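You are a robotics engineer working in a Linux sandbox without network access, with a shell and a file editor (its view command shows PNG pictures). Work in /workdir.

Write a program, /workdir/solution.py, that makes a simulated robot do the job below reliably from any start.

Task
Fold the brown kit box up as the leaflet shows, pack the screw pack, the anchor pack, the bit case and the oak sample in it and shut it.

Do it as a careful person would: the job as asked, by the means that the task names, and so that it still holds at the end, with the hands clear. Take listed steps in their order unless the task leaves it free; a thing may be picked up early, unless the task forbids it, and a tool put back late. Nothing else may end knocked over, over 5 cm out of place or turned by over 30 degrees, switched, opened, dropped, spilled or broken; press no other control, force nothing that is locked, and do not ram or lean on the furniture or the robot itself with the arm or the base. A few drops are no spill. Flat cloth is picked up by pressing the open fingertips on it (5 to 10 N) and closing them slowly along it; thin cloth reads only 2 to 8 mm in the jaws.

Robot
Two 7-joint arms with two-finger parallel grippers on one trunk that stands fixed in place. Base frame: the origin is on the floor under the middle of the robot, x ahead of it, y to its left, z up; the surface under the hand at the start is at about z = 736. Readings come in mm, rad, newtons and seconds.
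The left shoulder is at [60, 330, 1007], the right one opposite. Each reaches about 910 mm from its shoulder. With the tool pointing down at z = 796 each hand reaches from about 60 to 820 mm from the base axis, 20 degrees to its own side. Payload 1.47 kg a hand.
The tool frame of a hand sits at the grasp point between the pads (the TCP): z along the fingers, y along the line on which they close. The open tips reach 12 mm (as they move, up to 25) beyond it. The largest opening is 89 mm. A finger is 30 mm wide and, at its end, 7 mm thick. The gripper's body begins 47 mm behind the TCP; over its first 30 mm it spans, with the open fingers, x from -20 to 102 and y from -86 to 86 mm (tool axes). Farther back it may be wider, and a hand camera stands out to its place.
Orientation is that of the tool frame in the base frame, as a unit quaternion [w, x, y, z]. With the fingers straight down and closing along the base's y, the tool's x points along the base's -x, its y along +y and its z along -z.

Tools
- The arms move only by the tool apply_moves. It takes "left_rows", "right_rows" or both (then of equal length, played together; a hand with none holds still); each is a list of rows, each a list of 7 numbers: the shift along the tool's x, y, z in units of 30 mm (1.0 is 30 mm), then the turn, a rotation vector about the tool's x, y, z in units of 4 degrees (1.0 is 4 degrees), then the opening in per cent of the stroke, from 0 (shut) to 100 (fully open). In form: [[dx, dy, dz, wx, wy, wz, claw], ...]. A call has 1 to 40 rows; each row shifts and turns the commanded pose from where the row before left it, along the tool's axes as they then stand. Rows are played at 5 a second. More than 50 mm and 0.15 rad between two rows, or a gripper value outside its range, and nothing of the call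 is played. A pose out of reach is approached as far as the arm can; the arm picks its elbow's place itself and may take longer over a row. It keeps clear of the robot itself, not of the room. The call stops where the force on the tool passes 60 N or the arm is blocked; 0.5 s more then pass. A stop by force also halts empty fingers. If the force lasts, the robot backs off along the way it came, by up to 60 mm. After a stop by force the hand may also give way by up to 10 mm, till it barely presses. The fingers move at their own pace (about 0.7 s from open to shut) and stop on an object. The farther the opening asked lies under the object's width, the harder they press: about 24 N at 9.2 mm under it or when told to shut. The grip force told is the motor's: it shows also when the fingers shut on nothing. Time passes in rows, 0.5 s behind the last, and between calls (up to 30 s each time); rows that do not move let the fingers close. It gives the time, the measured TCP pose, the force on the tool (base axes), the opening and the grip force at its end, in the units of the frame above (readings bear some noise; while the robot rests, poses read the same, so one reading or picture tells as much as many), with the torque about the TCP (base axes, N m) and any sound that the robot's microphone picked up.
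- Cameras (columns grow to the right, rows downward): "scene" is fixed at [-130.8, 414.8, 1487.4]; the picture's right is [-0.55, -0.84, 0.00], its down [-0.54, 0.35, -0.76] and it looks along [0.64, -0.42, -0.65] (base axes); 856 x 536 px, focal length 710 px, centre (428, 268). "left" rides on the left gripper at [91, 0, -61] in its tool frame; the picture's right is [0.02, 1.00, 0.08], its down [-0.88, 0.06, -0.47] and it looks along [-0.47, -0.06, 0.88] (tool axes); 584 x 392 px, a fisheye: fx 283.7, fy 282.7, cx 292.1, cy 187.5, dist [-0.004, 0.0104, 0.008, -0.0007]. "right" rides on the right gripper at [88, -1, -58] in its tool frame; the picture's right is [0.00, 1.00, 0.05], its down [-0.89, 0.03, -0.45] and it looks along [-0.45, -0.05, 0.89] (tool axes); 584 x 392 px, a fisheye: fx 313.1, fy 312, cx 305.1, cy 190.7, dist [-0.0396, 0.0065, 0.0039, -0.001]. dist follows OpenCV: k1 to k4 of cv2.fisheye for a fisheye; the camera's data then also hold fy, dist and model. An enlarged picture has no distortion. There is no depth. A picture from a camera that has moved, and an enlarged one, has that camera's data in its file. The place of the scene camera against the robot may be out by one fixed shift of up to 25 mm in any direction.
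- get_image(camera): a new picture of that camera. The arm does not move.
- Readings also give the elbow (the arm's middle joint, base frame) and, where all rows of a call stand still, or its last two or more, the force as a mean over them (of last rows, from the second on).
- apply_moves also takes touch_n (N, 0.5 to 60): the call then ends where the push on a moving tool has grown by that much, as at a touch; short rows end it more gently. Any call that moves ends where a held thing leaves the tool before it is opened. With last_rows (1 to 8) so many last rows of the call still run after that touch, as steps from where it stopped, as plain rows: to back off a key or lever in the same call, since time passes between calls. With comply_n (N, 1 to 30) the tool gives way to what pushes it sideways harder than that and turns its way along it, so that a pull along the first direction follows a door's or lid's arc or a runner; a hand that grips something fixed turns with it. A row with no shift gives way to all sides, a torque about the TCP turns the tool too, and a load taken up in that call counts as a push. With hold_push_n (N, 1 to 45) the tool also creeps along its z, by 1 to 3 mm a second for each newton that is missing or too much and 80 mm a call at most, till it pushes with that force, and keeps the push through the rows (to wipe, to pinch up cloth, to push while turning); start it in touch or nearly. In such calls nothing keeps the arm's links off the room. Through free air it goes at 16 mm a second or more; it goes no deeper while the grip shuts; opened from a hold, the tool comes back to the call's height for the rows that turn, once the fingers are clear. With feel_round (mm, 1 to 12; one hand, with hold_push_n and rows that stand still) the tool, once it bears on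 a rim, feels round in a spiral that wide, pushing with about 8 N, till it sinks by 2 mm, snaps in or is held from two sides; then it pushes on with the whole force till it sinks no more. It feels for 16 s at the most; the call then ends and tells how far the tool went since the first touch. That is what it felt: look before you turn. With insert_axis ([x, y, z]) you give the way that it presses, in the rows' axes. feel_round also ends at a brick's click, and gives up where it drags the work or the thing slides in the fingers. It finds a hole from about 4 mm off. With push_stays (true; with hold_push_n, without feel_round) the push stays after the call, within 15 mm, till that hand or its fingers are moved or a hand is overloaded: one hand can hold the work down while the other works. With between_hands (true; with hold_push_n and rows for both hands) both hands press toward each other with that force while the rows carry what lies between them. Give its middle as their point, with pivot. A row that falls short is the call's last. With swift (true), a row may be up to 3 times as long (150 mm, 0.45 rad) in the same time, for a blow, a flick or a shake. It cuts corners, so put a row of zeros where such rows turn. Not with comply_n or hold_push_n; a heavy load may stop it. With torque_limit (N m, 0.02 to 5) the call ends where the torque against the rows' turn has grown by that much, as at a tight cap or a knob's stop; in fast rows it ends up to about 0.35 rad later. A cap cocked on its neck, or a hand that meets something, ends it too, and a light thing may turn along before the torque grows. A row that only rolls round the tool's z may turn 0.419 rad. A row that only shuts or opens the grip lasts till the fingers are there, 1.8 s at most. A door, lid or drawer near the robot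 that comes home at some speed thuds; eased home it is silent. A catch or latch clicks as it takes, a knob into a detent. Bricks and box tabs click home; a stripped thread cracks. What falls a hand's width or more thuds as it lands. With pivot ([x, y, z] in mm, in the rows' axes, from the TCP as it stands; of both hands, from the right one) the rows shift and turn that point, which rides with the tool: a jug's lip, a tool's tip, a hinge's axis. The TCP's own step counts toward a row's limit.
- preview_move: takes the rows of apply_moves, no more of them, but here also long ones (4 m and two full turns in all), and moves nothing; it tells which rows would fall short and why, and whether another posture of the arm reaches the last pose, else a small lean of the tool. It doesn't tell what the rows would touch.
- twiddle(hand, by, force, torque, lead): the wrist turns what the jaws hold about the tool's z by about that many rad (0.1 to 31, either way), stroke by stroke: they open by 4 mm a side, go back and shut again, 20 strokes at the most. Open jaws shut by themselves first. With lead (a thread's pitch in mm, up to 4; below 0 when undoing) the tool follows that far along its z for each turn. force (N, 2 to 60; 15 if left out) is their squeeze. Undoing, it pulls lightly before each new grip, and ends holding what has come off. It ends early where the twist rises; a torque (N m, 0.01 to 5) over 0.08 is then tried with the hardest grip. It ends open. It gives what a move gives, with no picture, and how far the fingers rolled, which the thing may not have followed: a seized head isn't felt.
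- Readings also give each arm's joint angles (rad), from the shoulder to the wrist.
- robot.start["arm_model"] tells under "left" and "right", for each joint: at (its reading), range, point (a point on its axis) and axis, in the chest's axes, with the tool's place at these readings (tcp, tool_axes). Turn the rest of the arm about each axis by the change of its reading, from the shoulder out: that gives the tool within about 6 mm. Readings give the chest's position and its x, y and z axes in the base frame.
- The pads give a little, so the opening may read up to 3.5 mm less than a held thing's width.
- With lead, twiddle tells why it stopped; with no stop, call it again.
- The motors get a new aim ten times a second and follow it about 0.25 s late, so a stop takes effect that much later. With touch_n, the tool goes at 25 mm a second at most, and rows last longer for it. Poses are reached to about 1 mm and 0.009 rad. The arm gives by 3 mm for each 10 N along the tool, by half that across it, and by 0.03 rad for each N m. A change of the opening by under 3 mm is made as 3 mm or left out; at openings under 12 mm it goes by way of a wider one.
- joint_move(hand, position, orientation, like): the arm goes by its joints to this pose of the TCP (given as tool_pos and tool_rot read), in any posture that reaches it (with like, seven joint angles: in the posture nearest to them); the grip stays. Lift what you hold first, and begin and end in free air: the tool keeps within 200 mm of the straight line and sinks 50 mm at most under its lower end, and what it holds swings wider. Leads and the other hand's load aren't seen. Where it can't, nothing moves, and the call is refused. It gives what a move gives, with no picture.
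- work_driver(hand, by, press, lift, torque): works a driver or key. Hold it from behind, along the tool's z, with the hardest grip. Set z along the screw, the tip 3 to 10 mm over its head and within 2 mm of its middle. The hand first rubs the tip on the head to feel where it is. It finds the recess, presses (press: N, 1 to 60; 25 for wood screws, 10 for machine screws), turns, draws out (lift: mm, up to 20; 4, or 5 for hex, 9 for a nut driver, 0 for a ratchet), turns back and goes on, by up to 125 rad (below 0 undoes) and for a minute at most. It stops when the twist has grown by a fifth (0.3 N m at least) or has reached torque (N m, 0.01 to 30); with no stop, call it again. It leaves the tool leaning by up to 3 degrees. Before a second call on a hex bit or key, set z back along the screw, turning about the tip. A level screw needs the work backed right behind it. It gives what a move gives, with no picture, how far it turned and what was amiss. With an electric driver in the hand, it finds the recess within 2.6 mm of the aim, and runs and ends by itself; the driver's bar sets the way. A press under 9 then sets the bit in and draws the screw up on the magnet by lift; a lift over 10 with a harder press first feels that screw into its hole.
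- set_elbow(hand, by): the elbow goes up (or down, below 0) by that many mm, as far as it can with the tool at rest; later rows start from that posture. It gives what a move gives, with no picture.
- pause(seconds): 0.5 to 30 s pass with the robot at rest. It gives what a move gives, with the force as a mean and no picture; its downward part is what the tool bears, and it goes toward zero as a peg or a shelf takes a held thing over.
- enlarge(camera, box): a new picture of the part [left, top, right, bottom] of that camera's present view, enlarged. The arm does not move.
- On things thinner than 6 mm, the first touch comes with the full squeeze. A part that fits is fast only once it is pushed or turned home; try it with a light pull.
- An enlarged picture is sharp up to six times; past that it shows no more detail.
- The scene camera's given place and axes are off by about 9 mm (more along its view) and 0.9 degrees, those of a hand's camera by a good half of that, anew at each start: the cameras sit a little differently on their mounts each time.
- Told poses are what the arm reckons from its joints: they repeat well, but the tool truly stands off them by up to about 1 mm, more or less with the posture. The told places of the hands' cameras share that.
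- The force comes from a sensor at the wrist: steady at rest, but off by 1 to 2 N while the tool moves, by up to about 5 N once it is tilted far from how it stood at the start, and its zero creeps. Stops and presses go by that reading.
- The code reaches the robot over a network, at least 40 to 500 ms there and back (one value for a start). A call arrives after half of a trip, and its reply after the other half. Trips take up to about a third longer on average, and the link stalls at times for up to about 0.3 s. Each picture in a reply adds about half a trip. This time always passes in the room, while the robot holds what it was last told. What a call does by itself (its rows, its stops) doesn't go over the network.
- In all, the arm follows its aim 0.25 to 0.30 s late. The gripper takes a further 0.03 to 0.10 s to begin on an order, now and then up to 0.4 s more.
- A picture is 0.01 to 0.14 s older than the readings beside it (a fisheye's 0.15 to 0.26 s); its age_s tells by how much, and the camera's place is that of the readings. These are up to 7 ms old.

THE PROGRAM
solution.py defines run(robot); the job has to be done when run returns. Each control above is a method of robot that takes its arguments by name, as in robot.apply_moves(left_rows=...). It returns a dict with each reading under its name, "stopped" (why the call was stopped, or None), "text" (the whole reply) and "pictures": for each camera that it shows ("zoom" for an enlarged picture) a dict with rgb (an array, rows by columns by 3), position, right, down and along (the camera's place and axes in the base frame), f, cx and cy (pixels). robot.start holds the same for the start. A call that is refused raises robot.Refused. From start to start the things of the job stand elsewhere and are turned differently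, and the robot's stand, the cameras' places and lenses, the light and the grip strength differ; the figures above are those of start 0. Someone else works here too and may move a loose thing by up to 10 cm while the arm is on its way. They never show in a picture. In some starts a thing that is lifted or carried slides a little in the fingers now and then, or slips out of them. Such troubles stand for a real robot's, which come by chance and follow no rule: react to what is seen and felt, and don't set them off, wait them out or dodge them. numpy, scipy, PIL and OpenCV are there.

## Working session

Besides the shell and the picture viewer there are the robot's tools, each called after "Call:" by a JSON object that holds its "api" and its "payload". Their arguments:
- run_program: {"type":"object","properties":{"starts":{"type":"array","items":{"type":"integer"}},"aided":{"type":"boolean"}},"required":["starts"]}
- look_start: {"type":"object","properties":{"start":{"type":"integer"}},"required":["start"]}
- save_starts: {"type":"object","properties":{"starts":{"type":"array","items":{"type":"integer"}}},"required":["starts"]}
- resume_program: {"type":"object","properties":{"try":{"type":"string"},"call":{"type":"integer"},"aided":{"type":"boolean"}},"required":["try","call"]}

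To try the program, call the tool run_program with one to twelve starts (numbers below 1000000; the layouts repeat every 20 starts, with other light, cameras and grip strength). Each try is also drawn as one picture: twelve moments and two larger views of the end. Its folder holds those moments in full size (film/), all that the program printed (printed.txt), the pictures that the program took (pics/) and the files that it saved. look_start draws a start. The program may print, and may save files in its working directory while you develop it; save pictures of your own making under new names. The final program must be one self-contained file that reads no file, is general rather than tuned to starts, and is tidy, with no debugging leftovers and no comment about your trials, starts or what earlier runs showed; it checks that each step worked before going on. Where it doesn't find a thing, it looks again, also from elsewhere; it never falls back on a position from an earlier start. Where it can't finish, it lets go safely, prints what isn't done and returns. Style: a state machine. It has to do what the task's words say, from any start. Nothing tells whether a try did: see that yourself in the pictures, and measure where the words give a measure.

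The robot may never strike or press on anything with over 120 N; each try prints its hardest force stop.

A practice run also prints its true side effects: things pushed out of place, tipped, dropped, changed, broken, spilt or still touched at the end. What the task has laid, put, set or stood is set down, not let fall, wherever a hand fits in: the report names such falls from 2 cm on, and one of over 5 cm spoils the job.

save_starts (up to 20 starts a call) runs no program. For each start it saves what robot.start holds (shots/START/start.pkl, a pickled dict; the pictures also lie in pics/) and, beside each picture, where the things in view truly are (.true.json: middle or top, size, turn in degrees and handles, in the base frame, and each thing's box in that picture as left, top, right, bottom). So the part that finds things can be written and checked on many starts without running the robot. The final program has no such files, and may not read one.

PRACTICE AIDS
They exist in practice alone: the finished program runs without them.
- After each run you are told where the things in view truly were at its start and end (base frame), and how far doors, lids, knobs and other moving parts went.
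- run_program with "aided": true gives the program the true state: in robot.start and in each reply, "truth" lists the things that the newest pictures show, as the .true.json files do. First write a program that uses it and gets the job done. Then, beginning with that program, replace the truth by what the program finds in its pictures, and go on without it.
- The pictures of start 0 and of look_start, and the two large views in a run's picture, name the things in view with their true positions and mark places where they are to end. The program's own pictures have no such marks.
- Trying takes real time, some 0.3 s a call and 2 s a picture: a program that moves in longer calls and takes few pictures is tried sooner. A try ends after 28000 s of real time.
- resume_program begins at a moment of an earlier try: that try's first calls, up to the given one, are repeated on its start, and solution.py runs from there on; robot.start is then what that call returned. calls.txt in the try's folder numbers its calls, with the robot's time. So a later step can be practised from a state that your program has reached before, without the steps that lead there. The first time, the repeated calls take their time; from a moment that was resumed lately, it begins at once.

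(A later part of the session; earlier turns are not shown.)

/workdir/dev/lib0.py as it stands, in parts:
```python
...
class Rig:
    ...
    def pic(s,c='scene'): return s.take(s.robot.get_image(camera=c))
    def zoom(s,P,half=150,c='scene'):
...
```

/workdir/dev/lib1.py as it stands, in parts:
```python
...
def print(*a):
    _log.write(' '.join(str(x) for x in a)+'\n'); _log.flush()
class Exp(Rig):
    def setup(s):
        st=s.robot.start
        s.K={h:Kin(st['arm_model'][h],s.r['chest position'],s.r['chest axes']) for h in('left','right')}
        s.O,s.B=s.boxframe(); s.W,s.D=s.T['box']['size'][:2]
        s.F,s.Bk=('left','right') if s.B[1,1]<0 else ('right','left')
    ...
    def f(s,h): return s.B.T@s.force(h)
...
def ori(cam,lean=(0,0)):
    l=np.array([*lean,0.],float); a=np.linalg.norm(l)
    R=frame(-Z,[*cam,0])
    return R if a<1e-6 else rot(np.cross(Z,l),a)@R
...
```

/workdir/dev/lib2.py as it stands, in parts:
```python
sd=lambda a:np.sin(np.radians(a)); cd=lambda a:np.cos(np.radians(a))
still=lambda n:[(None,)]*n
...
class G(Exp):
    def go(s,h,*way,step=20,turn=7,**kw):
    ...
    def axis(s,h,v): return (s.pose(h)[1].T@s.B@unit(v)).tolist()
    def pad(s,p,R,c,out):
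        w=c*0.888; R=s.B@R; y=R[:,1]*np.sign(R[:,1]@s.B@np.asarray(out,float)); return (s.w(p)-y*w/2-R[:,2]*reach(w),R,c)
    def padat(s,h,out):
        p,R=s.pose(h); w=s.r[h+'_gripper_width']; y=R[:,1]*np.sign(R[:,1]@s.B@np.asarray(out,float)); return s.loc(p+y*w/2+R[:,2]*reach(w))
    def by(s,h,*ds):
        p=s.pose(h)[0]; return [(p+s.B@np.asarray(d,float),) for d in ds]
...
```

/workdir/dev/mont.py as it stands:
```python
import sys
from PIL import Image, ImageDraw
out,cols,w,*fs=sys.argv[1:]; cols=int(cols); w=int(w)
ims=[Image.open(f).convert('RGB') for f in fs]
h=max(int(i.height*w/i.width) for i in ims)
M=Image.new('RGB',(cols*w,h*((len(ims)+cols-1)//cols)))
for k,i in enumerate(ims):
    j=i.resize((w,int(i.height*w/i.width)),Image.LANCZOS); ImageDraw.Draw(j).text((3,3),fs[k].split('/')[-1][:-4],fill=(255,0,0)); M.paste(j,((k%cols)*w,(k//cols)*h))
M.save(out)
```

```bash
cd /workdir && d=$(dev/last); echo $d; cut -c1-330 $d/log.txt; ls $d/pics; tail -1 $d/calls.txt; python3 dev/mont.py dev/v.png 3 560 $d/pics/*zoom.png $d/pics/*left.png $d/pics/*right.png
```

```text
/workdir/runs/022_start148
124 table tip [  -0.3 -189.8    0.8] F [ 0.8 -1.8  7.7] w 44.7 O [-3.3 48.7] [ 4.5  1.  28.9] lbe=80 lfe=85 ls=72 rbe=89 rfe=86 rs=71 box [-1.  0.  1.] -178.0 0
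127 load tip [  -1.  -180.1    0.9] F [-0.1 -5.1  8.3] w 45.2 O [-3.3 48.6] [ 4.3  1.  28.5] lbe=80 lfe=85 ls=72 rbe=89 rfe=86 rs=71 box [-1.  0.  1.] -178.0 0
129 arc tip [   1.  -161.9   52.8] F [-0.3 -0.1 -0.1] w 44.4 O [-3.3 48.8] [ 4.7  1.4 28.8] lbe=80 lfe=85 ls=72 rbe=89 rfe=86 rs=71 box [-1.  0.  1.] -178.0 0
130 back tip [   0.5 -186.7   53.1] F [-0.5  0.3  0.2] w 44.4 O [-3.3 48.8] [ 5.1  2.1 29.5] lbe=80 lfe=85 ls=72 rbe=89 rfe=86 rs=71 box [-1.  0.  1.] -178.0 0
134 load2 tip [   0.1 -170.5    6.1] F [-0.2 -0.2  0.2] w 44.4 O [-3.5 48.7] [ 4.4  1.2 28.6] lbe=80 lfe=85 ls=72 rbe=89 rfe=86 rs=71 box [-1.  0.  1.] -178.0 0
136 arc2 tip [  -0.3 -103.6   79.3] F [-0.3 -0.1  0.1] w 44.4 O [-3.5 48.7] [ 4.1  0.8 28.2] lbe=80 lfe=85 ls=72 rbe=89 rfe=86 rs=71 box [-1.  0.  1.] -178.0 0
137 up75 tip [   0.6 -101.7   88.2] F [-0.4 -0.2 -0.1] w 44.4 O [-3.6 48.7] [ 4.2  1.3 28.5] lbe=80 lfe=85 ls=72 rbe=89 rfe=86 rs=71 box [-1.  0.  1.] -178.0 0
138 up88 tip [ -0.5 -80.5  90.6] F [-0.1  0.   0.1] w 44.4 O [-3.6 48.7] [ 3.9  1.  28.1] lbe=80 lfe=85 ls=72 rbe=89 rfe=86 rs=71 box [-1.  0.  1.] -178.0 0
140 up95 tip [  0.1 -70.5  92.3] F [-0.1 -0.1  0. ] w 44.4 O [-3.6 48.6] [ 4.2  1.  28.7] lbe=80 lfe=85 ls=72 rbe=89 rfe=86 rs=71 box [-1.  0.  1.] -178.0 0
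141 roll30 tip [ -0.2 -57.5  82.3] F [-0.4  0.   0.2] w 44.4 O [-3.7 48.6] [ 4.   1.2 28.3] lbe=80 lfe=85 ls=72 rbe=89 rfe=86 rs=71 box [-1.  0.  1.] -178.0 0
143 roll50 tip [  0.2 -48.   74.3] F [-0.3 -0.1  0.1] w 44.4 O [-3.7 48.6] [ 4.2  1.2 28.5] lbe=80 lfe=85 ls=72 rbe=89 rfe=86 rs=71 box [-1.  0.  1.] -178.0 0
144 roll70 tip [  0.6 -40.5  61.8] F [-0.4 -0.2  0.2] w 44.4 O [-3.7 48.6] [ 4.1  1.1 28.3] lbe=80 lfe=85 ls=72 rbe=89 rfe=86 rs=71 box [-1.  0.  1.] -178.0 0
145 roll90 tip [ -0.5 -39.1  50.4] F [-0.5 -0.2  0.3] w 44.4 O [-3.7 48.6] [ 4.1  1.  28.2] lbe=80 lfe=85 ls=72 rbe=89 rfe=86 rs=71 box [-1.  0.  1.] -178.0 0
146 roll110 tip [  0.3 -40.3  35.8] F [-0.3  0.1  0.3] w 44.4 O [-4.  48.6] [ 3.9  0.8 28.1] lbe=80 lfe=85 ls=72 rbe=89 rfe=86 rs=71 box [-1.  0.  1.] -178.0 0
067_scene.json
067_scene.png
070_left.json
070_left.png
075_scene.json
075_scene.png
076_zoom.json
076_zoom.png
084_zoom.json
084_zoom.png
091_zoom.json
091_zoom.png
092_left.json
092_left.png
093_right.json
093_right.png
72 146.9 s get_image
```

View /workdir/dev/v.png

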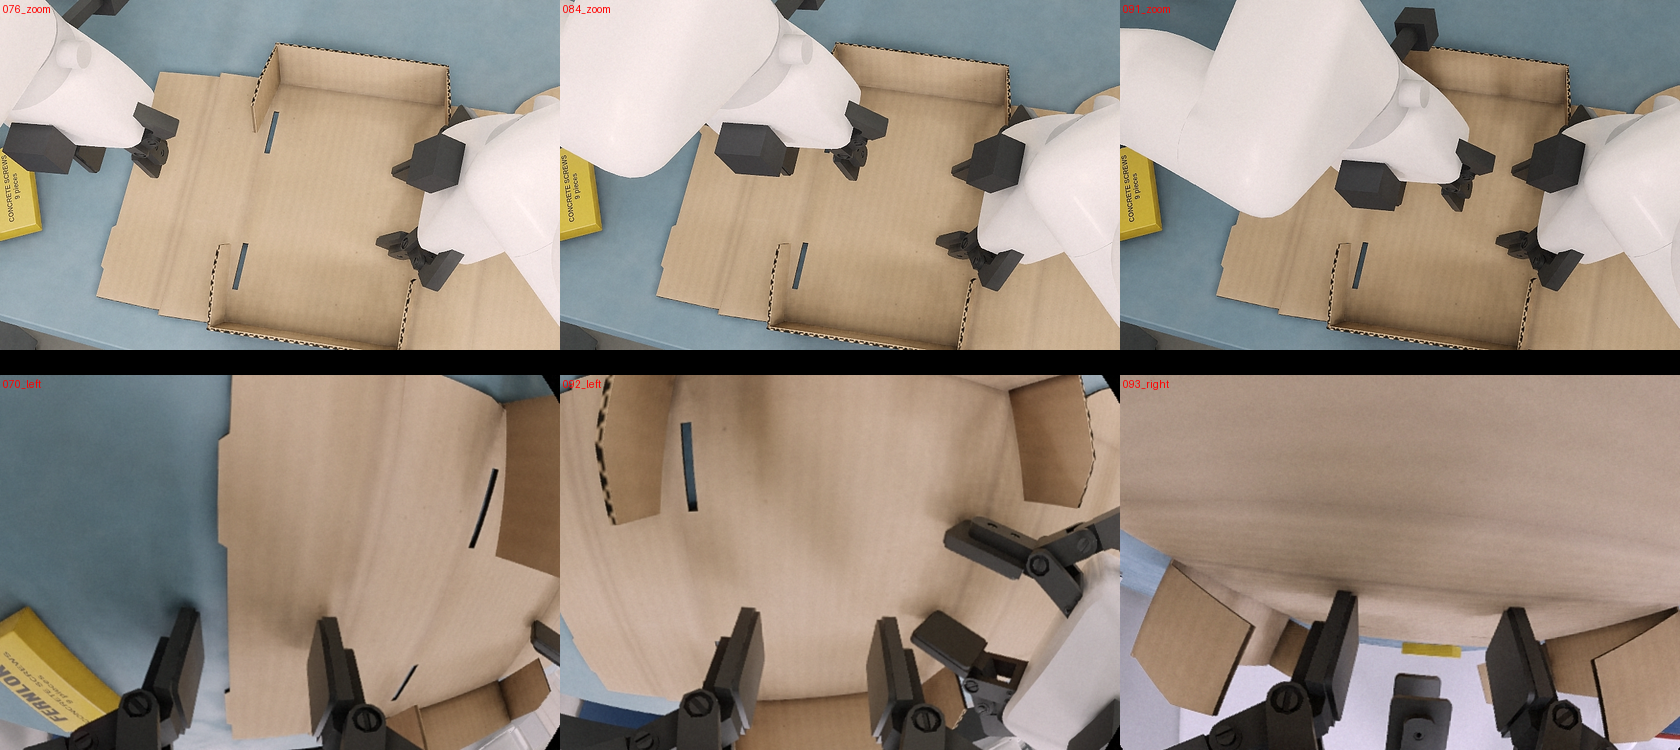

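```bash
cd /workdir && cat >> dev/lib2.py <<'EOF'
class Wall:
    def __init__(s,g,h,hinge,out,L,cam,c,lean):
        s.g,s.h,s.hinge,s.out,s.L,s.cam,s.c,s.lean=g,h,np.array([*hinge,0.]),np.array([*out,0.]),L,cam,c,lean
    def cor(s,x,z,l=None): return s.g.pad(s.hinge+s.out*x+Z*z,ori(s.cam,s.out[:2]*(s.lean if l is None else l)),s.c,s.out)
    def at(s,a,r,l=None): return s.cor(r*cd(a)+1.5*sd(a),1.5+r*sd(a)-1.5*cd(a),l)
    def arc(s,aa): return s.g.by(s.h,*[s.L*(s.out*(cd(a)-cd(aa[0]))+Z*(sd(a)-sd(aa[0]))) for a in aa[1:]])
    def x(s): return (s.g.padat(s.h,s.out)-s.hinge)@s.out
    def rep(s,t): s.g.rep(s.h,t,s.out)
    def pry(s,aa,n=11):
        g,h=s.g,s.h; x0=s.L+1
        g.go(h,s.cor(x0+5,80),s.cor(x0+5,8),step=40)
        for k in range(4):
            g.go(h,s.cor(x0+5,-5),step=2,touch_n=3); s.rep('table')
            ax=g.axis(h,-s.out)
            g.go(h,*g.by(h,-s.out*3-Z*.5,-s.out*6-Z),*still(6),hold_push_n=n+1,insert_axis=ax); s.rep('load'); x0=s.x()
            g.go(h,*s.arc(aa),step=20,hold_push_n=n,insert_axis=ax); s.rep('arc')
            ok=g.f(h)@s.out>2
            g.go(h,*g.by(h,s.out*22),s.cor(x0+6,7)); s.rep('back')
            if ok: return x0
EOF
cat > dev/e5.py <<'EOF'
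def run(robot):
    g=G(robot); g.pic(); g.setup(); F,B=g.F,g.Bk; W,D=g.W,g.D
    H=49.5; L=2*H+3; out=[0,-1,0]; h=F
    w=Wall(g,h,(0,-D/2),(0,-1),L,(-1,0),50,10)
    x0=w.pry((0,2,5,9,14,20,26,32),9); ax=g.axis(h,[0,1,0])
    g.go(h,*still(7),hold_push_n=5,insert_axis=ax); w.rep('load2')
    g.go(h,*w.arc((10,16,22,28,34,41,48,55,62)),step=20,hold_push_n=4,insert_axis=ax); w.rep('arc2')
    for a in (75,88,95): g.go(h,w.at(a,L-14),step=10); w.rep(f'up{a}')
    g.zoom(g.w([0,-60,0]),150)
    def roll(a,r=38): return w.cor(-r*sd(a),H+r*cd(a))
    for a in (30,50,70,90,110): g.go(h,roll(a),step=10); w.rep(f'roll{a}')
    g.zoom(g.w([0,-60,0]),150); g.pic(F); g.pic(B)
EOF
dev/x dev/e5.py
```

```text
(no output)
```

Call:
{"api": "resume_program", "payload": {"try": "021_start148", "call": 48, "aided": true}}

```text
start 148: the program ran to its end; ended at 169 s after 33 calls; force stops 0; side effects: kit box is still touched; picture: runs/023_start148/film.png
truly, at the start (base frame, mm): brown kit box middle [464.0, 28.0, 741.0], turned 180.0 degrees; screw pack middle [437.0, 307.0, 749.0], turned 26.0 degrees; brown kit box inside top [464.0, 26.0, 743.0], turned 180.0 degrees; anchor pack middle [544.0, -363.0, 750.0], turned -73.0 degrees; bit case middle [624.0, -342.0, 749.0], turned 81.0 degrees; oak sample middle [663.0, 338.0, 749.0], turned -96.0 degrees; brown kit box left lid wing middle [585.0, -173.0, 741.0], turned to 0.0 degrees (shut 90.0, open 0.0); leaflet middle [829.0, -150.0, 873.0], turned -97.0 degrees; brown kit box left back ear middle [595.0, -73.0, 741.0], turned to 0.0 degrees (shut 90.0, open 0.0); brown kit box lid flap middle [463.0, -261.0, 741.0], turned to 0.0 degrees (shut 90.0, open 0.0); brown kit box lid middle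 [463.0, -170.0, 741.0], turned to 0.0 degrees (shut 90.0, open 0.0); brown kit box inner wall middle [464.0, 184.0, 741.0], turned to -0.0 degrees (shut 90.0, open 0.0); brown kit box wall top middle [464.0, 157.0, 741.0], turned to -0.0 degrees (shut 90.0, open 0.0); brown kit box front wall middle [464.0, 129.0, 741.0], turned to -0.0 degrees (shut 90.0, open 0.0); brown kit box right front ear middle [332.0, 132.0, 741.0], turned to -0.0 degrees (shut 90.0, open 0.0); brown kit box back wall middle [463.0, -74.0, 741.0], turned to -0.0 degrees (shut 90.0, open 0.0)
truly, at the end (base frame, mm): brown kit box middle [480.0, 30.0, 741.0], turned -178.0 degrees; screw pack middle [437.0, 307.0, 749.0], turned 26.0 degrees; brown kit box inside top [480.0, 29.0, 743.0], turned -178.0 degrees; anchor pack middle [544.0, -363.0, 750.0], turned -73.0 degrees; bit case middle [624.0, -342.0, 749.0], turned 81.0 degrees; oak sample middle [663.0, 338.0, 749.0], turned -96.0 degrees; brown kit box back wall middle [484.0, -71.0, 742.0], turned to 0.0 degrees (shut 90.0, open 0.0); brown kit box left back ear middle [572.0, -44.0, 773.0], turned to 79.6 degrees (shut 90.0, open 0.0); brown kit box right back ear middle [393.0, -47.0, 774.0], turned to 88.7 degrees (shut 90.0, open 0.0); brown kit box front wall middle [476.0, 131.0, 742.0], turned to 0.5 degrees (shut 90.0, open 0.0); brown kit box right front ear middle [390.0, 102.0, 775.0], turned to 85.9 degrees (shut 90.0, open 0.0); brown kit box left front ear middle [562.0, 110.0, 774.0], turned to 85.0 degrees (shut 90.0, open 0.0); brown kit box wall top middle [474.0, 159.0, 742.0], turned to -0.1 degrees (shut 90.0, open 0.0); brown kit box right side middle [364.0, 26.0, 765.0], turned to 70.7 degrees (shut 90.0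, open 0.0); brown kit box left side middle [595.0, 35.0, 765.0], turned to 71.7 degrees (shut 90.0, open 0.0); brown kit box lid middle [488.0, -167.0, 742.0], turned to -0.0 degrees (shut 90.0, open 0.0)
truly, parts that move: brown kit box left lid wing turns from 90 (shut) to 0 (open) degrees: 0 at the start, 0 to 0 on the way, 0 at the end; brown kit box left back ear turns from 90 (shut) to 0 (open) degrees: 0 at the start, 0 to 79.7 on the way, 79.6 at the end; brown kit box lid flap turns from 90 (shut) to 0 (open) degrees: 0 at the start, 0 to 0 on the way, 0 at the end; brown kit box lid turns from 90 (shut) to 0 (open) degrees: 0 at the start, 0 to 0 on the way, -0 at the end; brown kit box inner wall turns from 90 (shut) to 0 (open) degrees: -0 at the start, -0 to 0.2 on the way, 0 at the end; brown kit box wall top turns from 90 (shut) to 0 (open) degrees: -0 at the start, -0.1 to 0.1 on the way, -0.1 at the end; brown kit box front wall turns from 90 (shut) to 0 (open) degrees: -0 at the start, -0 to 0.5 on the way, 0.5 at the end; brown kit box right front ear turns from 90 (shut) to 0 (open) degrees: -0 at the start, -0 to 86.1 on the way, 85.9 at the end
```

```bash
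cd /workdir && d=$(dev/last); echo $d; cut -c1-330 $d/log.txt; tail -1 $d/calls.txt; python3 dev/mont.py dev/v.png 2 700 $d/pics/*zoom.png $d/pics/*left.png $d/pics/*right.png
```

```text
/workdir/runs/023_start148
125 table tip [   0.  -184.8    1. ] F [-0.2 -0.3  0. ] w 44.4 O [-3.3 48.7] [ 4.5  1.2 29. ] lbe=80 lfe=85 ls=72 rbe=89 rfe=86 rs=71 box [-1.  0.  1.] -178.0 0
127 load tip [  -0.7 -177.2    0.7] F [  0.5 -10.    3.9] w 46.1 O [-3.9 49.9] [ 4.4  2.4 29. ] lbe=80 lfe=85 ls=72 rbe=89 rfe=86 rs=71 box [-1.  1.  1.] -178.0 0
129 arc tip [   0.3 -159.5   53.9] F [-0.2 -0.2  0.1] w 44.4 O [-3.8 50. ] [ 4.7  2.7 29. ] lbe=80 lfe=85 ls=72 rbe=89 rfe=86 rs=71 box [-1.  1.  1.] -178.0 0
131 back tip [  -0.3 -183.3    7.1] F [-0.1  0.   0.1] w 44.4 O [-4.  49.9] [ 4.9  2.6 29.3] lbe=80 lfe=85 ls=72 rbe=89 rfe=86 rs=71 box [-1.  1.  1.] -178.0 0
133 table tip [  -0.2 -182.2    0.9] F [-0.2  0.   0. ] w 44.4 O [-4.  49.9] [ 4.3  2.5 28.8] lbe=80 lfe=85 ls=72 rbe=89 rfe=86 rs=71 box [-1.  1.  1.] -178.0 0
135 load tip [  -1.  -176.3    0.9] F [  0.4 -10.4   4.1] w 46.4 O [-4.2 50.5] [ 4.3  3.6 28.9] lbe=80 lfe=85 ls=72 rbe=89 rfe=86 rs=71 box [-2.  2.  1.] -178.0 0
137 arc tip [  -0.1 -159.1   54.7] F [-0.2  0.1  0.2] w 44.4 O [-4.2 50.6] [ 4.3  3.5 29.1] lbe=80 lfe=85 ls=72 rbe=89 rfe=86 rs=71 box [-2.  2.  1.] -178.0 0
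139 back tip [  -0.4 -182.4    6.5] F [-0.3  0.   0.3] w 44.4 O [-4.3 50.5] [ 4.5  3.3 29.1] lbe=80 lfe=85 ls=72 rbe=89 rfe=86 rs=71 box [-2.  2.  1.] -178.0 0
140 table tip [   0.5 -181.8    0.9] F [-0.4  0.2  0. ] w 44.4 O [-4.3 50.4] [ 4.2  3.2 29. ] lbe=80 lfe=85 ls=72 rbe=89 rfe=86 rs=71 box [-2.  2.  1.] -178.0 0
143 load tip [  -0.6 -176.     0.7] F [  0.6 -10.3   4.2] w 46.1 O [-4.6 51. ] [ 4.   3.9 28.8] lbe=80 lfe=85 ls=72 rbe=89 rfe=86 rs=71 box [-2.  3.  1.] -178.0 0
145 arc tip [   0.1 -158.7   54. ] F [-0.4 -0.1 -0.1] w 44.4 O [-4.6 51. ] [ 4.   3.8 28.4] lbe=80 lfe=85 ls=72 rbe=89 rfe=86 rs=71 box [-2.  3.  1.] -178.0 0
146 back tip [   0.  -181.9    7. ] F [-0.3  0.2  0.1] w 44.4 O [-4.6 50.9] [ 4.5  3.7 29. ] lbe=80 lfe=85 ls=72 rbe=89 rfe=86 rs=71 box [-2.  2.  1.] -178.0 0
148 table tip [   0.5 -181.6    1.3] F [-0.4 -0.2  0.1] w 44.4 O [-4.8 50.8] [ 4.1  3.6 28.7] lbe=80 lfe=85 ls=72 rbe=89 rfe=86 rs=71 box [-3.  2.  1.] -178.0 0
150 load tip [  -0.7 -175.7    0.9] F [  0.6 -10.4   4.3] w 46.4 O [-5.3 51.3] [ 3.9  4.2 28.5] lbe=80 lfe=85 ls=72 rbe=89 rfe=86 rs=71 box [-3.  3.  1.] -178.0 0
152 arc tip [  -0.  -158.8   53.5] F [-0.4  0.2  0.1] w 44.4 O [-5.3 51.4] [ 3.9  4.  28.6] lbe=80 lfe=85 ls=72 rbe=89 rfe=86 rs=71 box [-3.  3.  1.] -178.0 0
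154 back tip [   0.3 -180.8    7.4] F [-0.1  0.   0.2] w 44.4 O [-5.3 51.3] [ 4.1  3.9 28.7] lbe=80 lfe=85 ls=72 rbe=89 rfe=86 rs=71 box [-3.  3.  1.] -178.0 0
156 load2 tip [  -0.1 -166.8    8.1] F [-0.2  0.   0. ] w 44.4 O [-5.4 51.1] [ 3.6  3.7 28.4] lbe=80 lfe=85 ls=72 rbe=89 rfe=86 rs=71 box [-3.  3.  1.] -178.0 0
158 arc2 tip [  -0.  -101.4   79.4] F [-0.2  0.   0.1] w 44.4 O [-5.5 50.9] [ 4.   3.7 28.7] lbe=80 lfe=85 ls=72 rbe=89 rfe=86 rs=71 box [-3.  2.  1.] -178.0 0
159 up75 tip [   0.3 -101.2   86.5] F [-0.3  0.   0. ] w 44.4 O [-5.6 50.9] [ 3.8  3.7 28.7] lbe=80 lfe=85 ls=72 rbe=89 rfe=86 rs=71 box [-3.  2.  1.] -178.0 0
161 up88 tip [ -0.1 -81.   89.5] F [-0.4 -0.2  0. ] w 44.4 O [-5.7 50.7] [ 3.7  3.3 28.6] lbe=80 lfe=85 ls=72 rbe=89 rfe=86 rs=71 box [-3.  2.  1.] -178.0 0
162 up95 tip [  0.5 -70.8  89.9] F [-0.3  0.2  0. ] w 44.4 O [-5.6 50.6] [ 4.   3.5 29.1] lbe=80 lfe=85 ls=72 rbe=89 rfe=86 rs=71 box [-3.  2.  1.] -178.0 0
164 roll30 tip [  0.1 -56.9  82.3] F [-0.4  0.   0.3] w 44.4 O [-5.6 50.5] [ 3.6  3.1 28.6] lbe=80 lfe=85 ls=72 rbe=89 rfe=86 rs=71 box [-3.  2.  1.] -178.0 0
165 roll50 tip [  0.  -47.3  74.2] F [-0.2 -0.2  0. ] w 44.4 O [-5.6 50.5] [ 3.6  3.1 28.7] lbe=80 lfe=85 ls=72 rbe=89 rfe=86 rs=71 box [-4.  2.  1.] -178.0 0
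166 roll70 tip [ -0.1 -41.3  62.1] F [-0.2 -0.1  0.1] w 44.4 O [-5.6 50.4] [ 3.7  3.  28.7] lbe=80 lfe=85 ls=72 rbe=89 rfe=86 rs=71 box [-4.  2.  1.] -178.0 0
167 roll90 tip [  0.3 -37.7  49.7] F [-0.3  0.   0. ] w 44.4 O [-5.7 50.4] [ 3.7  3.  28.6] lbe=80 lfe=85 ls=72 rbe=89 rfe=86 rs=71 box [-4.  2.  1.] -178.0 0
168 roll110 tip [  0.  -41.7  36.2] F [-0.3 -0.2  0. ] w 44.4 O [-5.7 50.3] [ 3.8  3.1 28.9] lbe=80 lfe=85 ls=72 rbe=89 rfe=86 rs=71 box [-4.  2.  1.] -178.0 0
81 169.1 s get_image
```

View /workdir/dev/v.png

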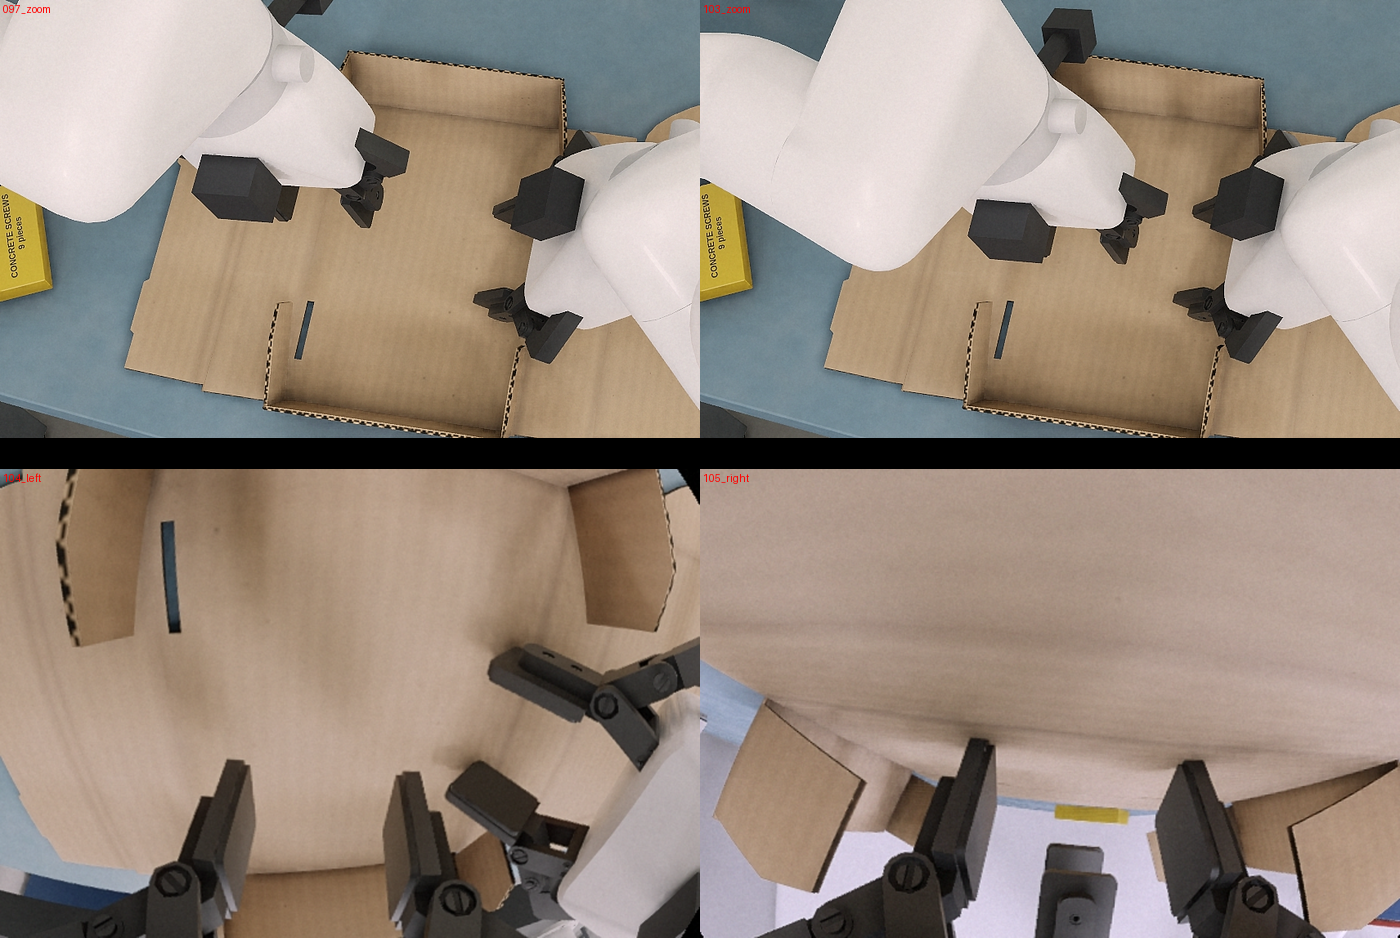

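```bash
cd /workdir && cat > dev/e6.py <<'EOF'
def run(robot):
    g=G(robot); g.pic(); g.setup(); F,B=g.F,g.Bk; W,D=g.W,g.D
    H=49.5; h=B
    def rep(t): print(t,g.padat(h,w.out)[[0,2]],g.f(h)[[0,2]],g.T['left side']['now'])
    first=True
    for lean,cam in ((7,(0,1)),(5,(0,1)),(3.5,(0,1)),(2.2,(0,1)),(3,(0.3,1))):
        w=Wall(g,h,(-W/2,35),(-1,0),H,cam,100,lean)
        x=H+6+cam[0]*15
        if first: g.go(h,w.cor(x,80),step=40); first=False
        g.go(h,w.cor(x,6),step=40); g.go(h,w.cor(x,-5),step=2,touch_n=3); rep(f'LEAN {lean} {cam} table')
        ax=g.axis(h,-w.out)
        g.go(h,*g.by(h,-w.out*3-Z*1,-w.out*6-Z*2),*still(6),hold_push_n=11,insert_axis=ax); rep('load')
        for k in range(3): g.go(h,*g.by(h,Z*3)); rep(' up')
        for k in range(8):
            if g.T['left side']['now']<4: break
            g.go(h,*g.by(h,w.out*1)); rep(' out')
        g.go(h,*g.by(h,w.out*12)); rep(' free')
EOF
dev/x dev/e6.py
```

```text
(no output)
```

Call:
{"api": "resume_program", "payload": {"try": "019_start148", "call": 5, "aided": true}}

```text
start 148: the program ran to its end; ended at 96 s after 72 calls; force stops 0; side effects: kit box is still touched; picture: runs/024_start148/film.png
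truly, at the start (base frame, mm): brown kit box middle [464.0, 28.0, 741.0], turned 180.0 degrees; screw pack middle [437.0, 307.0, 749.0], turned 26.0 degrees; brown kit box inside top [464.0, 26.0, 743.0], turned 180.0 degrees; anchor pack middle [544.0, -363.0, 750.0], turned -73.0 degrees; bit case middle [624.0, -342.0, 749.0], turned 81.0 degrees; oak sample middle [663.0, 338.0, 749.0], turned -96.0 degrees; brown kit box left lid wing middle [585.0, -173.0, 741.0], turned to 0.0 degrees (shut 90.0, open 0.0); leaflet middle [829.0, -150.0, 873.0], turned -97.0 degrees; brown kit box left back ear middle [595.0, -73.0, 741.0], turned to 0.0 degrees (shut 90.0, open 0.0); brown kit box lid flap middle [463.0, -261.0, 741.0], turned to 0.0 degrees (shut 90.0, open 0.0); brown kit box lid middle [463.0, -170.0, 741.0], turned to 0.0 degrees (shut 90.0, open 0.0); brown kit box inner wall middle [464.0, 184.0, 741.0], turned to -0.0 degrees (shut 90.0, open 0.0); brown kit box wall top middle [464.0, 157.0, 741.0], turned to -0.0 degrees (shut 90.0, open 0.0); brown kit box front wall middle [464.0, 129.0, 741.0], turned to -0.0 degrees (shut 90.0, open 0.0); brown kit box right front ear middle [332.0, 132.0, 741.0], turned to -0.0 degrees (shut 90.0, open 0.0); brown kit box back wall middle [463.0, -74.0, 741.0], turned to -0.0 degrees (shut 90.0, open 0.0)
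truly, at the end (base frame, mm): brown kit box middle [464.0, 24.0, 741.0], turned 178.0 degrees; screw pack middle [437.0, 307.0, 749.0], turned 26.0 degrees; brown kit box inside top [464.0, 23.0, 743.0], turned 178.0 degrees; anchor pack middle [544.0, -363.0, 750.0], turned -73.0 degrees; bit case middle [624.0, -342.0, 749.0], turned 81.0 degrees; oak sample middle [663.0, 338.0, 749.0], turned -96.0 degrees; brown kit box left side middle [596.0, 20.0, 742.0], turned to 0.6 degrees (shut 90.0, open 0.0); brown kit box front wall middle [467.0, 125.0, 742.0], turned to 0.0 degrees (shut 90.0, open 0.0); brown kit box wall top middle [468.0, 153.0, 742.0], turned to -0.0 degrees (shut 90.0, open 0.0); brown kit box left back ear middle [593.0, -81.0, 742.0], turned to 0.0 degrees (shut 90.0, open 0.0); brown kit box inner wall middle [469.0, 181.0, 742.0], turned to -0.0 degrees (shut 90.0, open 0.0); brown kit box left front ear middle [599.0, 124.0, 742.0], turned to -0.0 degrees (shut 90.0, open 0.0); brown kit box right side middle [332.0, 28.0, 742.0], turned to 0.0 degrees (shut 90.0, open 0.0); brown kit box right front ear middle [336.0, 132.0, 742.0], turned to 0.0 degrees (shut 90.0, open 0.0); brown kit box back wall middle [461.0, -77.0, 741.0], turned to 0.0 degrees (shut 90.0, open 0.0); brown kit box left lid wing middle [579.0, -180.0, 742.0], turned to 0.0 degrees (shut 90.0, open 0.0)
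truly, parts that move: brown kit box left lid wing turns from 90 (shut) to 0 (open) degrees: 0 at the start, 0 to 0 on the way, 0 at the end; brown kit box left back ear turns from 90 (shut) to 0 (open) degrees: 0 at the start, 0 to 0 on the way, 0 at the end; brown kit box lid flap turns from 90 (shut) to 0 (open) degrees: 0 at the start, 0 to 0 on the way, 0 at the end; brown kit box lid turns from 90 (shut) to 0 (open) degrees: 0 at the start, 0 to 0 on the way, 0 at the end; brown kit box inner wall turns from 90 (shut) to 0 (open) degrees: -0 at the start, -0 to -0 on the way, -0 at the end; brown kit box wall top turns from 90 (shut) to 0 (open) degrees: -0 at the start, -0 to -0 on the way, -0 at the end; brown kit box front wall turns from 90 (shut) to 0 (open) degrees: -0 at the start, -0 to -0 on the way, 0 at the end; brown kit box right front ear turns from 90 (shut) to 0 (open) degrees: -0 at the start, -0 to -0 on the way, 0 at the end
```

```bash
cd /workdir && d=$(dev/last); echo $d; cut -c1-330 $d/log.txt; tail -1 $d/calls.txt
```

```text
/workdir/runs/024_start148
LEAN 7 (0, 1) table [-162.9    0.5] [-0.   0.2] 0.0
load [-153.7    1.9] [-10.4   0.6] 1.0
 up [-153.     4.1] [-11.   -0.4] 3.7
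 up [-152.8    7. ] [-10.6  -0.7] 7.7
 up [-152.4    9. ] [-9.7 -1.1] 9.8
 out [-152.3    9.3] [-8.6 -1.1] 10.1
 out [-152.4    7.8] [-7.4 -0.9] 8.7
 out [-152.7    7. ] [-5.8 -1. ] 7.6
 out [-152.7    7.1] [-5.8 -1.2] 7.6
 out [-152.9    6.7] [-4.5 -1. ] 7.0
 out [-153.2    6.1] [-2.8 -0.8] 5.9
 out [-152.9    7.2] [-0.2  0.1] 0.5
 free [-165.1    7.1] [-0.2  0.2] 0.5
LEAN 5 (0, 1) table [-163.2    0.4] [0.4 0.4] 0.5
load [-152.9    2.3] [-11.1  -0.5] 2.4
 up [-152.7    4.4] [-11.2  -0.6] 5.0
 up [-152.4    6.9] [-11.3  -0.9] 8.1
 up [-151.6    9.8] [-9.6 -1. ] 11.5
 out [-151.8    9.5] [-8.5 -0.9] 11.0
 out [-152.     8.4] [-7.4 -1.1] 9.6
 out [-152.     8.4] [-7. -1.] 9.6
 out [-152.1    7.8] [-6. -1.] 8.9
 out [-152.2    7.7] [-4.6 -1. ] 8.8
 out [-152.3    6.9] [-3.6 -1.3] 8.0
 out [-153.     6.3] [-2.4 -1. ] 7.0
 out [-153.     7.8] [-0.1 -0.1] 0.2
 free [-165.7    7.5] [0.1 0.2] 0.2
LEAN 3.5 (0, 1) table [-161.8    0.6] [-0.1  0.3] 0.2
load [-152.9    2.4] [-10.7   0. ] 2.5
 up [-152.9    4.2] [-10.6  -0.7] 4.7
 up [-152.4    7.4] [-10.3  -0.8] 8.3
 up [-152.2    9.3] [-8.9 -1.5] 10.6
 out [-151.9    8.9] [-7.7 -1. ] 10.4
 out [-152.     8.3] [-6.4 -0.8] 9.6
 out [-152.2    7.8] [-5.2 -0.9] 9.1
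 out [-152.4    6.8] [-4.1 -1. ] 7.8
 out [-152.4    6.8] [-3.7 -1. ] 7.8
 out [-152.6    6. ] [-2.8 -1.5] 6.9
 out [-152.6    7.4] [-0.2 -0.1] 0.3
 free [-165.2    7. ] [-0.1  0.2] 0.3
LEAN 2.2 (0, 1) table [-162.8    0.4] [0.1 0.6] 0.3
load [-152.8    2. ] [-11.2   0. ] 2.3
 up [-152.6    4. ] [-10.5  -0.9] 4.5
 up [-152.     7.2] [-10.7  -0.7] 8.3
 up [-151.7    8.9] [-9.8 -1.4] 10.3
 out [-151.8    8.9] [-8.4 -0.7] 10.3
 out [-151.7    7.7] [-7.1 -0.9] 9.4
 out [-151.9    7.3] [-5.5 -1.3] 9.0
 out [-152.     6.4] [-4.1 -1.2] 7.8
 out [-152.1    6.3] [-4.1 -1.3] 7.8
 out [-152.4    6.1] [-3.1 -1.3] 7.3
 out [-153.2    7.4] [-0.1  0.2] 0.6
 free [-165.1    6.9] [-0.2  0.1] 0.6
LEAN 3 (0.3, 1) table [-166.5    0.5] [0.1 0.6] 0.6
load [-155.5    1.4] [-10.2  -0.1] 1.6
 up [-155.4    4.2] [-10.6  -0.6] 5.0
 up [-155.2    6.3] [-9.5 -1.1] 7.5
 up [-154.6    9.3] [-9.4 -1.5] 10.8
 out [-154.5    9. ] [-8.2 -0.8] 10.6
 out [-154.3    8.8] [-7.1 -1.2] 10.6
 out [-154.6    7.5] [-6.4 -1.9] 9.0
 out [-154.7    7.3] [-4.6 -1.5] 8.8
 out [-155.1    6.5] [-3.1 -1.3] 7.9
 out [-155.2    7. ] [ 0.2 -0.2] 0.6
 free [-166.2    6.7] [0.2 0.1] 0.6
77 96.0 s apply_moves
```

```bash
cd /workdir && cat > dev/e6.py <<'EOF'
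def run(robot):
    g=G(robot); g.pic(); g.setup(); F,B=g.F,g.Bk; W,D=g.W,g.D
    H=49.5; h=F; L=2*H+3
    def rep(t): print(t,g.padat(h,w.out)[[1,2]],g.f(h)[[1,2]],g.r[h+'_gripper_width'],[g.T[n]['now'] for n in ('front wall','wall top','inner wall') if n in g.T])
    first=True
    for lean,c in ((10,100),(8,100),(6,50),(4,100)):
        w=Wall(g,h,(0,-D/2),(0,-1),L,(-1,0),c,lean)
        x=L+5
        if first: g.go(h,w.cor(x,80),step=40); first=False; g.pic(h)
        g.go(h,w.cor(x,6),step=40); g.go(h,w.cor(x,-5),step=2,touch_n=3); rep(f'LEAN {lean} {c} table')
        ax=g.axis(h,-w.out)
        g.go(h,*g.by(h,-w.out*3-Z*.5,-w.out*6-Z*.5),*still(6),hold_push_n=11,insert_axis=ax); rep('load')
        for k in range(5): g.go(h,*g.by(h,Z*(1+k))); rep(' up')
        g.go(h,*g.by(h,w.out*14)); rep(' free')
EOF
dev/x dev/e6.py
```

```text
(no output)
```

Call:
{"api": "resume_program", "payload": {"try": "021_start148", "call": 48, "aided": true}}

```text
start 148: the program ran to its end; ended at 165 s after 39 calls; force stops 0; side effects: kit box is still touched; picture: runs/025_start148/film.png
truly, at the start (base frame, mm): brown kit box middle [464.0, 28.0, 741.0], turned 180.0 degrees; screw pack middle [437.0, 307.0, 749.0], turned 26.0 degrees; brown kit box inside top [464.0, 26.0, 743.0], turned 180.0 degrees; anchor pack middle [544.0, -363.0, 750.0], turned -73.0 degrees; bit case middle [624.0, -342.0, 749.0], turned 81.0 degrees; oak sample middle [663.0, 338.0, 749.0], turned -96.0 degrees; brown kit box left lid wing middle [585.0, -173.0, 741.0], turned to 0.0 degrees (shut 90.0, open 0.0); leaflet middle [829.0, -150.0, 873.0], turned -97.0 degrees; brown kit box left back ear middle [595.0, -73.0, 741.0], turned to 0.0 degrees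 (shut 90.0, open 0.0); brown kit box lid flap middle [463.0, -261.0, 741.0], turned to 0.0 degrees (shut 90.0, open 0.0); brown kit box lid middle [463.0, -170.0, 741.0], turned to 0.0 degrees (shut 90.0, open 0.0); brown kit box inner wall middle [464.0, 184.0, 741.0], turned to -0.0 degrees (shut 90.0, open 0.0); brown kit box wall top middle [464.0, 157.0, 741.0], turned to -0.0 degrees (shut 90.0, open 0.0); brown kit box front wall middle [464.0, 129.0, 741.0], turned to -0.0 degrees (shut 90.0, open 0.0); brown kit box right front ear middle [332.0, 132.0, 741.0], turned to -0.0 degrees (shut 90.0, open 0.0); brown kit box back wall middle [463.0, -74.0, 741.0], turned to -0.0 degrees (shut 90.0, open 0.0)
truly, at the end (base frame, mm): brown kit box middle [480.0, 28.0, 741.0], turned -178.0 degrees; screw pack middle [437.0, 307.0, 749.0], turned 26.0 degrees; brown kit box inside top [480.0, 27.0, 743.0], turned -178.0 degrees; anchor pack middle [544.0, -363.0, 750.0], turned -73.0 degrees; bit case middle [624.0, -342.0, 749.0], turned 81.0 degrees; oak sample middle [663.0, 338.0, 749.0], turned -96.0 degrees; brown kit box inner wall middle [473.0, 185.0, 742.0], turned to 0.9 degrees (shut 90.0, open 0.0); brown kit box wall top middle [474.0, 157.0, 742.0], turned to 0.8 degrees (shut 90.0, open 0.0); brown kit box back wall middle [484.0, -73.0, 742.0], turned to 0.0 degrees (shut 90.0, open 0.0); brown kit box front wall middle [476.0, 130.0, 741.0], turned to -0.0 degrees (shut 90.0, open 0.0); brown kit box left back ear middle [572.0, -46.0, 773.0], turned to 79.7 degrees (shut 90.0, open 0.0); brown kit box right back ear middle [393.0, -49.0, 774.0], turned to 88.8 degrees (shut 90.0, open 0.0); brown kit box right front ear middle [390.0, 100.0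, 775.0], turned to 86.0 degrees (shut 90.0, open 0.0); brown kit box left front ear middle [562.0, 108.0, 774.0], turned to 85.1 degrees (shut 90.0, open 0.0); brown kit box left side middle [594.0, 33.0, 765.0], turned to 71.7 degrees (shut 90.0, open 0.0); brown kit box right side middle [364.0, 24.0, 765.0], turned to 70.7 degrees (shut 90.0, open 0.0)
truly, parts that move: brown kit box left lid wing turns from 90 (shut) to 0 (open) degrees: 0 at the start, 0 to 0 on the way, 0 at the end; brown kit box left back ear turns from 90 (shut) to 0 (open) degrees: 0 at the start, 0 to 79.7 on the way, 79.7 at the end; brown kit box lid flap turns from 90 (shut) to 0 (open) degrees: 0 at the start, 0 to 0 on the way, 0 at the end; brown kit box lid turns from 90 (shut) to 0 (open) degrees: 0 at the start, 0 to 0 on the way, -0 at the end; brown kit box inner wall turns from 90 (shut) to 0 (open) degrees: -0 at the start, -0 to 3.6 on the way, 0.9 at the end; brown kit box wall top turns from 90 (shut) to 0 (open) degrees: -0 at the start, -0 to 4.1 on the way, 0.8 at the end; brown kit box front wall turns from 90 (shut) to 0 (open) degrees: -0 at the start, -0 to 5 on the way, -0 at the end; brown kit box right front ear turns from 90 (shut) to 0 (open) degrees: -0 at the start, -0 to 86.1 on the way, 86 at the end
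```

```bash
cd /workdir && d=$(dev/last); echo $d; cut -c1-330 $d/log.txt; tail -1 $d/calls.txt
```

```text
/workdir/runs/025_start148
LEAN 10 100 table [-182.9    1. ] [0.1 0.5] 88.4 [0.2, -0.0, -0.0]
load [-176.3    1. ] [-11.1   2.6] 89.3 [0.1, 0.1, 0.1]
 up [-176.1    1.3] [-9.8  0.4] 89.3 [0.2, 0.1, 0.1]
 up [-175.9    2. ] [-9.5  0.1] 89.3 [0.7, 0.3, 0.2]
 up [-175.8    5.8] [-9.2  0.2] 89.3 [1.6, 1.5, 1.3]
 up [-175.1   10. ] [-8.2  0.8] 88.7 [3.0, 2.6, 2.3]
 up [-174.4   15.3] [-7.6  0.5] 89.3 [4.6, 3.9, 3.5]
 free [-183.2   15.1] [-0.1 -0.1] 88.4 [0.2, 0.8, 0.9]
LEAN 8 100 table [-183.5    0.8] [0.1 0.7] 88.7 [0.2, 0.8, 0.9]
load [-176.     0.7] [-10.8   2.2] 89.3 [0.1, 0.8, 0.9]
 up [-175.7    0.9] [-10.3   0.3] 89.3 [0.2, 0.8, 0.9]
 up [-175.5    1.8] [-10.4   0.1] 88.7 [0.8, 0.8, 0.9]
 up [-175.5    5. ] [-10.4   0.1] 89.3 [2.4, 1.1, 0.9]
 up [-175.     9.4] [-8.9  0.1] 89.3 [3.7, 2.4, 2.0]
 up [-174.5   14.1] [-8.4  0.3] 89.3 [5.0, 3.8, 3.2]
 free [-182.3   14.7] [-0.2 -0.2] 88.4 [-0.0, 0.8, 1.0]
LEAN 6 50 table [-184.1    0.6] [0.  0.3] 44.7 [-0.0, 0.8, 1.0]
load [-175.5    0.7] [-11.2   2.4] 47.3 [0.0, 0.8, 0.9]
 up [-175.5    0.7] [-11.1   2.1] 47.3 [0.0, 0.8, 0.9]
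 up [-175.1    2. ] [-11.1   0.1] 46.7 [0.8, 0.8, 0.9]
 up [-175.     5.4] [-9.8  0. ] 46.7 [2.4, 1.3, 1.0]
 up [-174.8    9.8] [-9.4  0.2] 46.7 [3.6, 2.7, 2.3]
 up [-173.7   14.2] [-9.   0.4] 46.4 [4.8, 4.1, 3.6]
 free [-180.7   14.6] [0.1 0.2] 44.7 [-0.0, 0.8, 0.9]
LEAN 4 100 table [-184.2    0.4] [-0.1  0.2] 88.7 [-0.0, 0.8, 0.9]
load [-175.4    0.5] [-11.2   2.5] 89.3 [-0.0, 0.7, 0.8]
 up [-175.3    0.5] [-11.    0.8] 89.3 [0.0, 0.7, 0.8]
 up [-175.3    2. ] [-10.9  -0.2] 89.3 [1.0, 0.7, 0.8]
 up [-175.     5.4] [-9.4 -0.1] 89.3 [2.5, 1.2, 0.9]
 up [-174.5    8.6] [-9.5  0.1] 89.3 [3.4, 2.3, 1.9]
 up [-173.7   14.3] [-8.6  0.4] 89.3 [5.0, 4.0, 3.5]
 free [-182.4   14.1] [0.  0.1] 88.7 [-0.0, 0.8, 0.9]
87 164.7 s apply_moves
```

```bash
cd /workdir && sed -i "s/g.go(h,\*s.arc(aa),step=20,hold_push_n=n,insert_axis=ax)/g.go(h,*s.arc(aa),step=20)/" dev/lib2.py && cat > dev/e5.py <<'EOF'
def run(robot):
    g=G(robot); g.pic(); g.setup(); F,B=g.F,g.Bk; W,D=g.W,g.D
    H=49.5; L=2*H+3; out=[0,-1,0]; h=F
    w=Wall(g,h,(0,-D/2),(0,-1),L,(-1,0),50,8)
    x0=w.pry((0,1,3,6,10,15,20,26,32),10); ax=g.axis(h,[0,1,0])
    g.go(h,*still(7),hold_push_n=5,insert_axis=ax); w.rep('load2')
    g.go(h,*w.arc((10,16,22,28,34,41,48,55,62)),step=20); w.rep('arc2')
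    for a in (75,88,95): g.go(h,w.at(a,L-14),step=10); w.rep(f'up{a}')
    g.zoom(g.w([0,-60,0]),150)
    def roll(a,r=38): return w.cor(-r*sd(a),H+r*cd(a))
    for a in (30,50,70,90,110): g.go(h,roll(a),step=10); w.rep(f'roll{a}')
    g.zoom(g.w([0,-60,0]),150); g.pic(F); g.pic(B)
EOF
dev/x dev/e5.py
```

```text
(no output)
```

Call:
{"api": "resume_program", "payload": {"try": "021_start148", "call": 48, "aided": true}}

```text
start 148: the program ran to its end; ended at 146 s after 21 calls; force stops 0; side effects: kit box is still touched; picture: runs/026_start148/film.png
truly, at the start (base frame, mm): brown kit box middle [464.0, 28.0, 741.0], turned 180.0 degrees; screw pack middle [437.0, 307.0, 749.0], turned 26.0 degrees; brown kit box inside top [464.0, 26.0, 743.0], turned 180.0 degrees; anchor pack middle [544.0, -363.0, 750.0], turned -73.0 degrees; bit case middle [624.0, -342.0, 749.0], turned 81.0 degrees; oak sample middle [663.0, 338.0, 749.0], turned -96.0 degrees; brown kit box left lid wing middle [585.0, -173.0, 741.0], turned to 0.0 degrees (shut 90.0, open 0.0); leaflet middle [829.0, -150.0, 873.0], turned -97.0 degrees; brown kit box left back ear middle [595.0, -73.0, 741.0], turned to 0.0 degrees (shut 90.0, open 0.0); brown kit box lid flap middle [463.0, -261.0, 741.0], turned to 0.0 degrees (shut 90.0, open 0.0); brown kit box lid middle [463.0, -170.0, 741.0], turned to 0.0 degrees (shut 90.0, open 0.0); brown kit box inner wall middle [464.0, 184.0, 741.0], turned to -0.0 degrees (shut 90.0, open 0.0); brown kit box wall top middle [464.0, 157.0, 741.0], turned to -0.0 degrees (shut 90.0, open 0.0); brown kit box front wall middle [464.0, 129.0, 741.0], turned to -0.0 degrees (shut 90.0, open 0.0); brown kit box right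 front ear middle [332.0, 132.0, 741.0], turned to -0.0 degrees (shut 90.0, open 0.0); brown kit box back wall middle [463.0, -74.0, 741.0], turned to -0.0 degrees (shut 90.0, open 0.0)
truly, at the end (base frame, mm): brown kit box middle [478.0, 31.0, 741.0], turned -178.0 degrees; screw pack middle [437.0, 307.0, 749.0], turned 26.0 degrees; brown kit box inside top [478.0, 29.0, 743.0], turned -178.0 degrees; anchor pack middle [544.0, -363.0, 750.0], turned -73.0 degrees; bit case middle [624.0, -342.0, 749.0], turned 81.0 degrees; oak sample middle [663.0, 338.0, 749.0], turned -96.0 degrees; brown kit box back wall middle [482.0, -70.0, 742.0], turned to 0.0 degrees (shut 90.0, open 0.0); brown kit box left back ear middle [570.0, -44.0, 773.0], turned to 79.7 degrees (shut 90.0, open 0.0); brown kit box right back ear middle [392.0, -46.0, 774.0], turned to 88.8 degrees (shut 90.0, open 0.0); brown kit box front wall middle [474.0, 132.0, 743.0], turned to 3.1 degrees (shut 90.0, open 0.0); brown kit box right front ear middle [389.0, 103.0, 775.0], turned to 86.0 degrees (shut 90.0, open 0.0); brown kit box left front ear middle [561.0, 110.0, 774.0], turned to 85.1 degrees (shut 90.0, open 0.0); brown kit box wall top middle [473.0, 160.0, 744.0], turned to -1.1 degrees (shut 90.0, open 0.0); brown kit box right side middle [363.0, 26.0, 765.0], turned to 70.7 degrees (shut 90.0, open 0.0); brown kit box left side middle [593.0, 35.0, 765.0], turned to 71.7 degrees (shut 90.0, open 0.0); brown kit box lid middle [486.0, -166.0, 742.0], turned to -0.0 degrees (shut 90.0, open 0.0)
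truly, parts that move: brown kit box left lid wing turns from 90 (shut) to 0 (open) degrees: 0 at the start, 0 to 0 on the way, 0 at the end; brown kit box left back ear turns from 90 (shut) to 0 (open) degrees: 0 at the start, 0 to 79.7 on the way, 79.7 at the end; brown kit box lid flap turns from 90 (shut) to 0 (open) degrees: 0 at the start, 0 to 0 on the way, 0 at the end; brown kit box lid turns from 90 (shut) to 0 (open) degrees: 0 at the start, 0 to 0 on the way, -0 at the end; brown kit box inner wall turns from 90 (shut) to 0 (open) degrees: -0 at the start, -0.8 to 11.1 on the way, -0.8 at the end; brown kit box wall top turns from 90 (shut) to 0 (open) degrees: -0 at the start, -1.1 to 12.4 on the way, -1.1 at the end; brown kit box front wall turns from 90 (shut) to 0 (open) degrees: -0 at the start, -0 to 20.8 on the way, 3.1 at the end; brown kit box right front ear turns from 90 (shut) to 0 (open) degrees: -0 at the start, -0 to 86.1 on the way, 86 at the end
```

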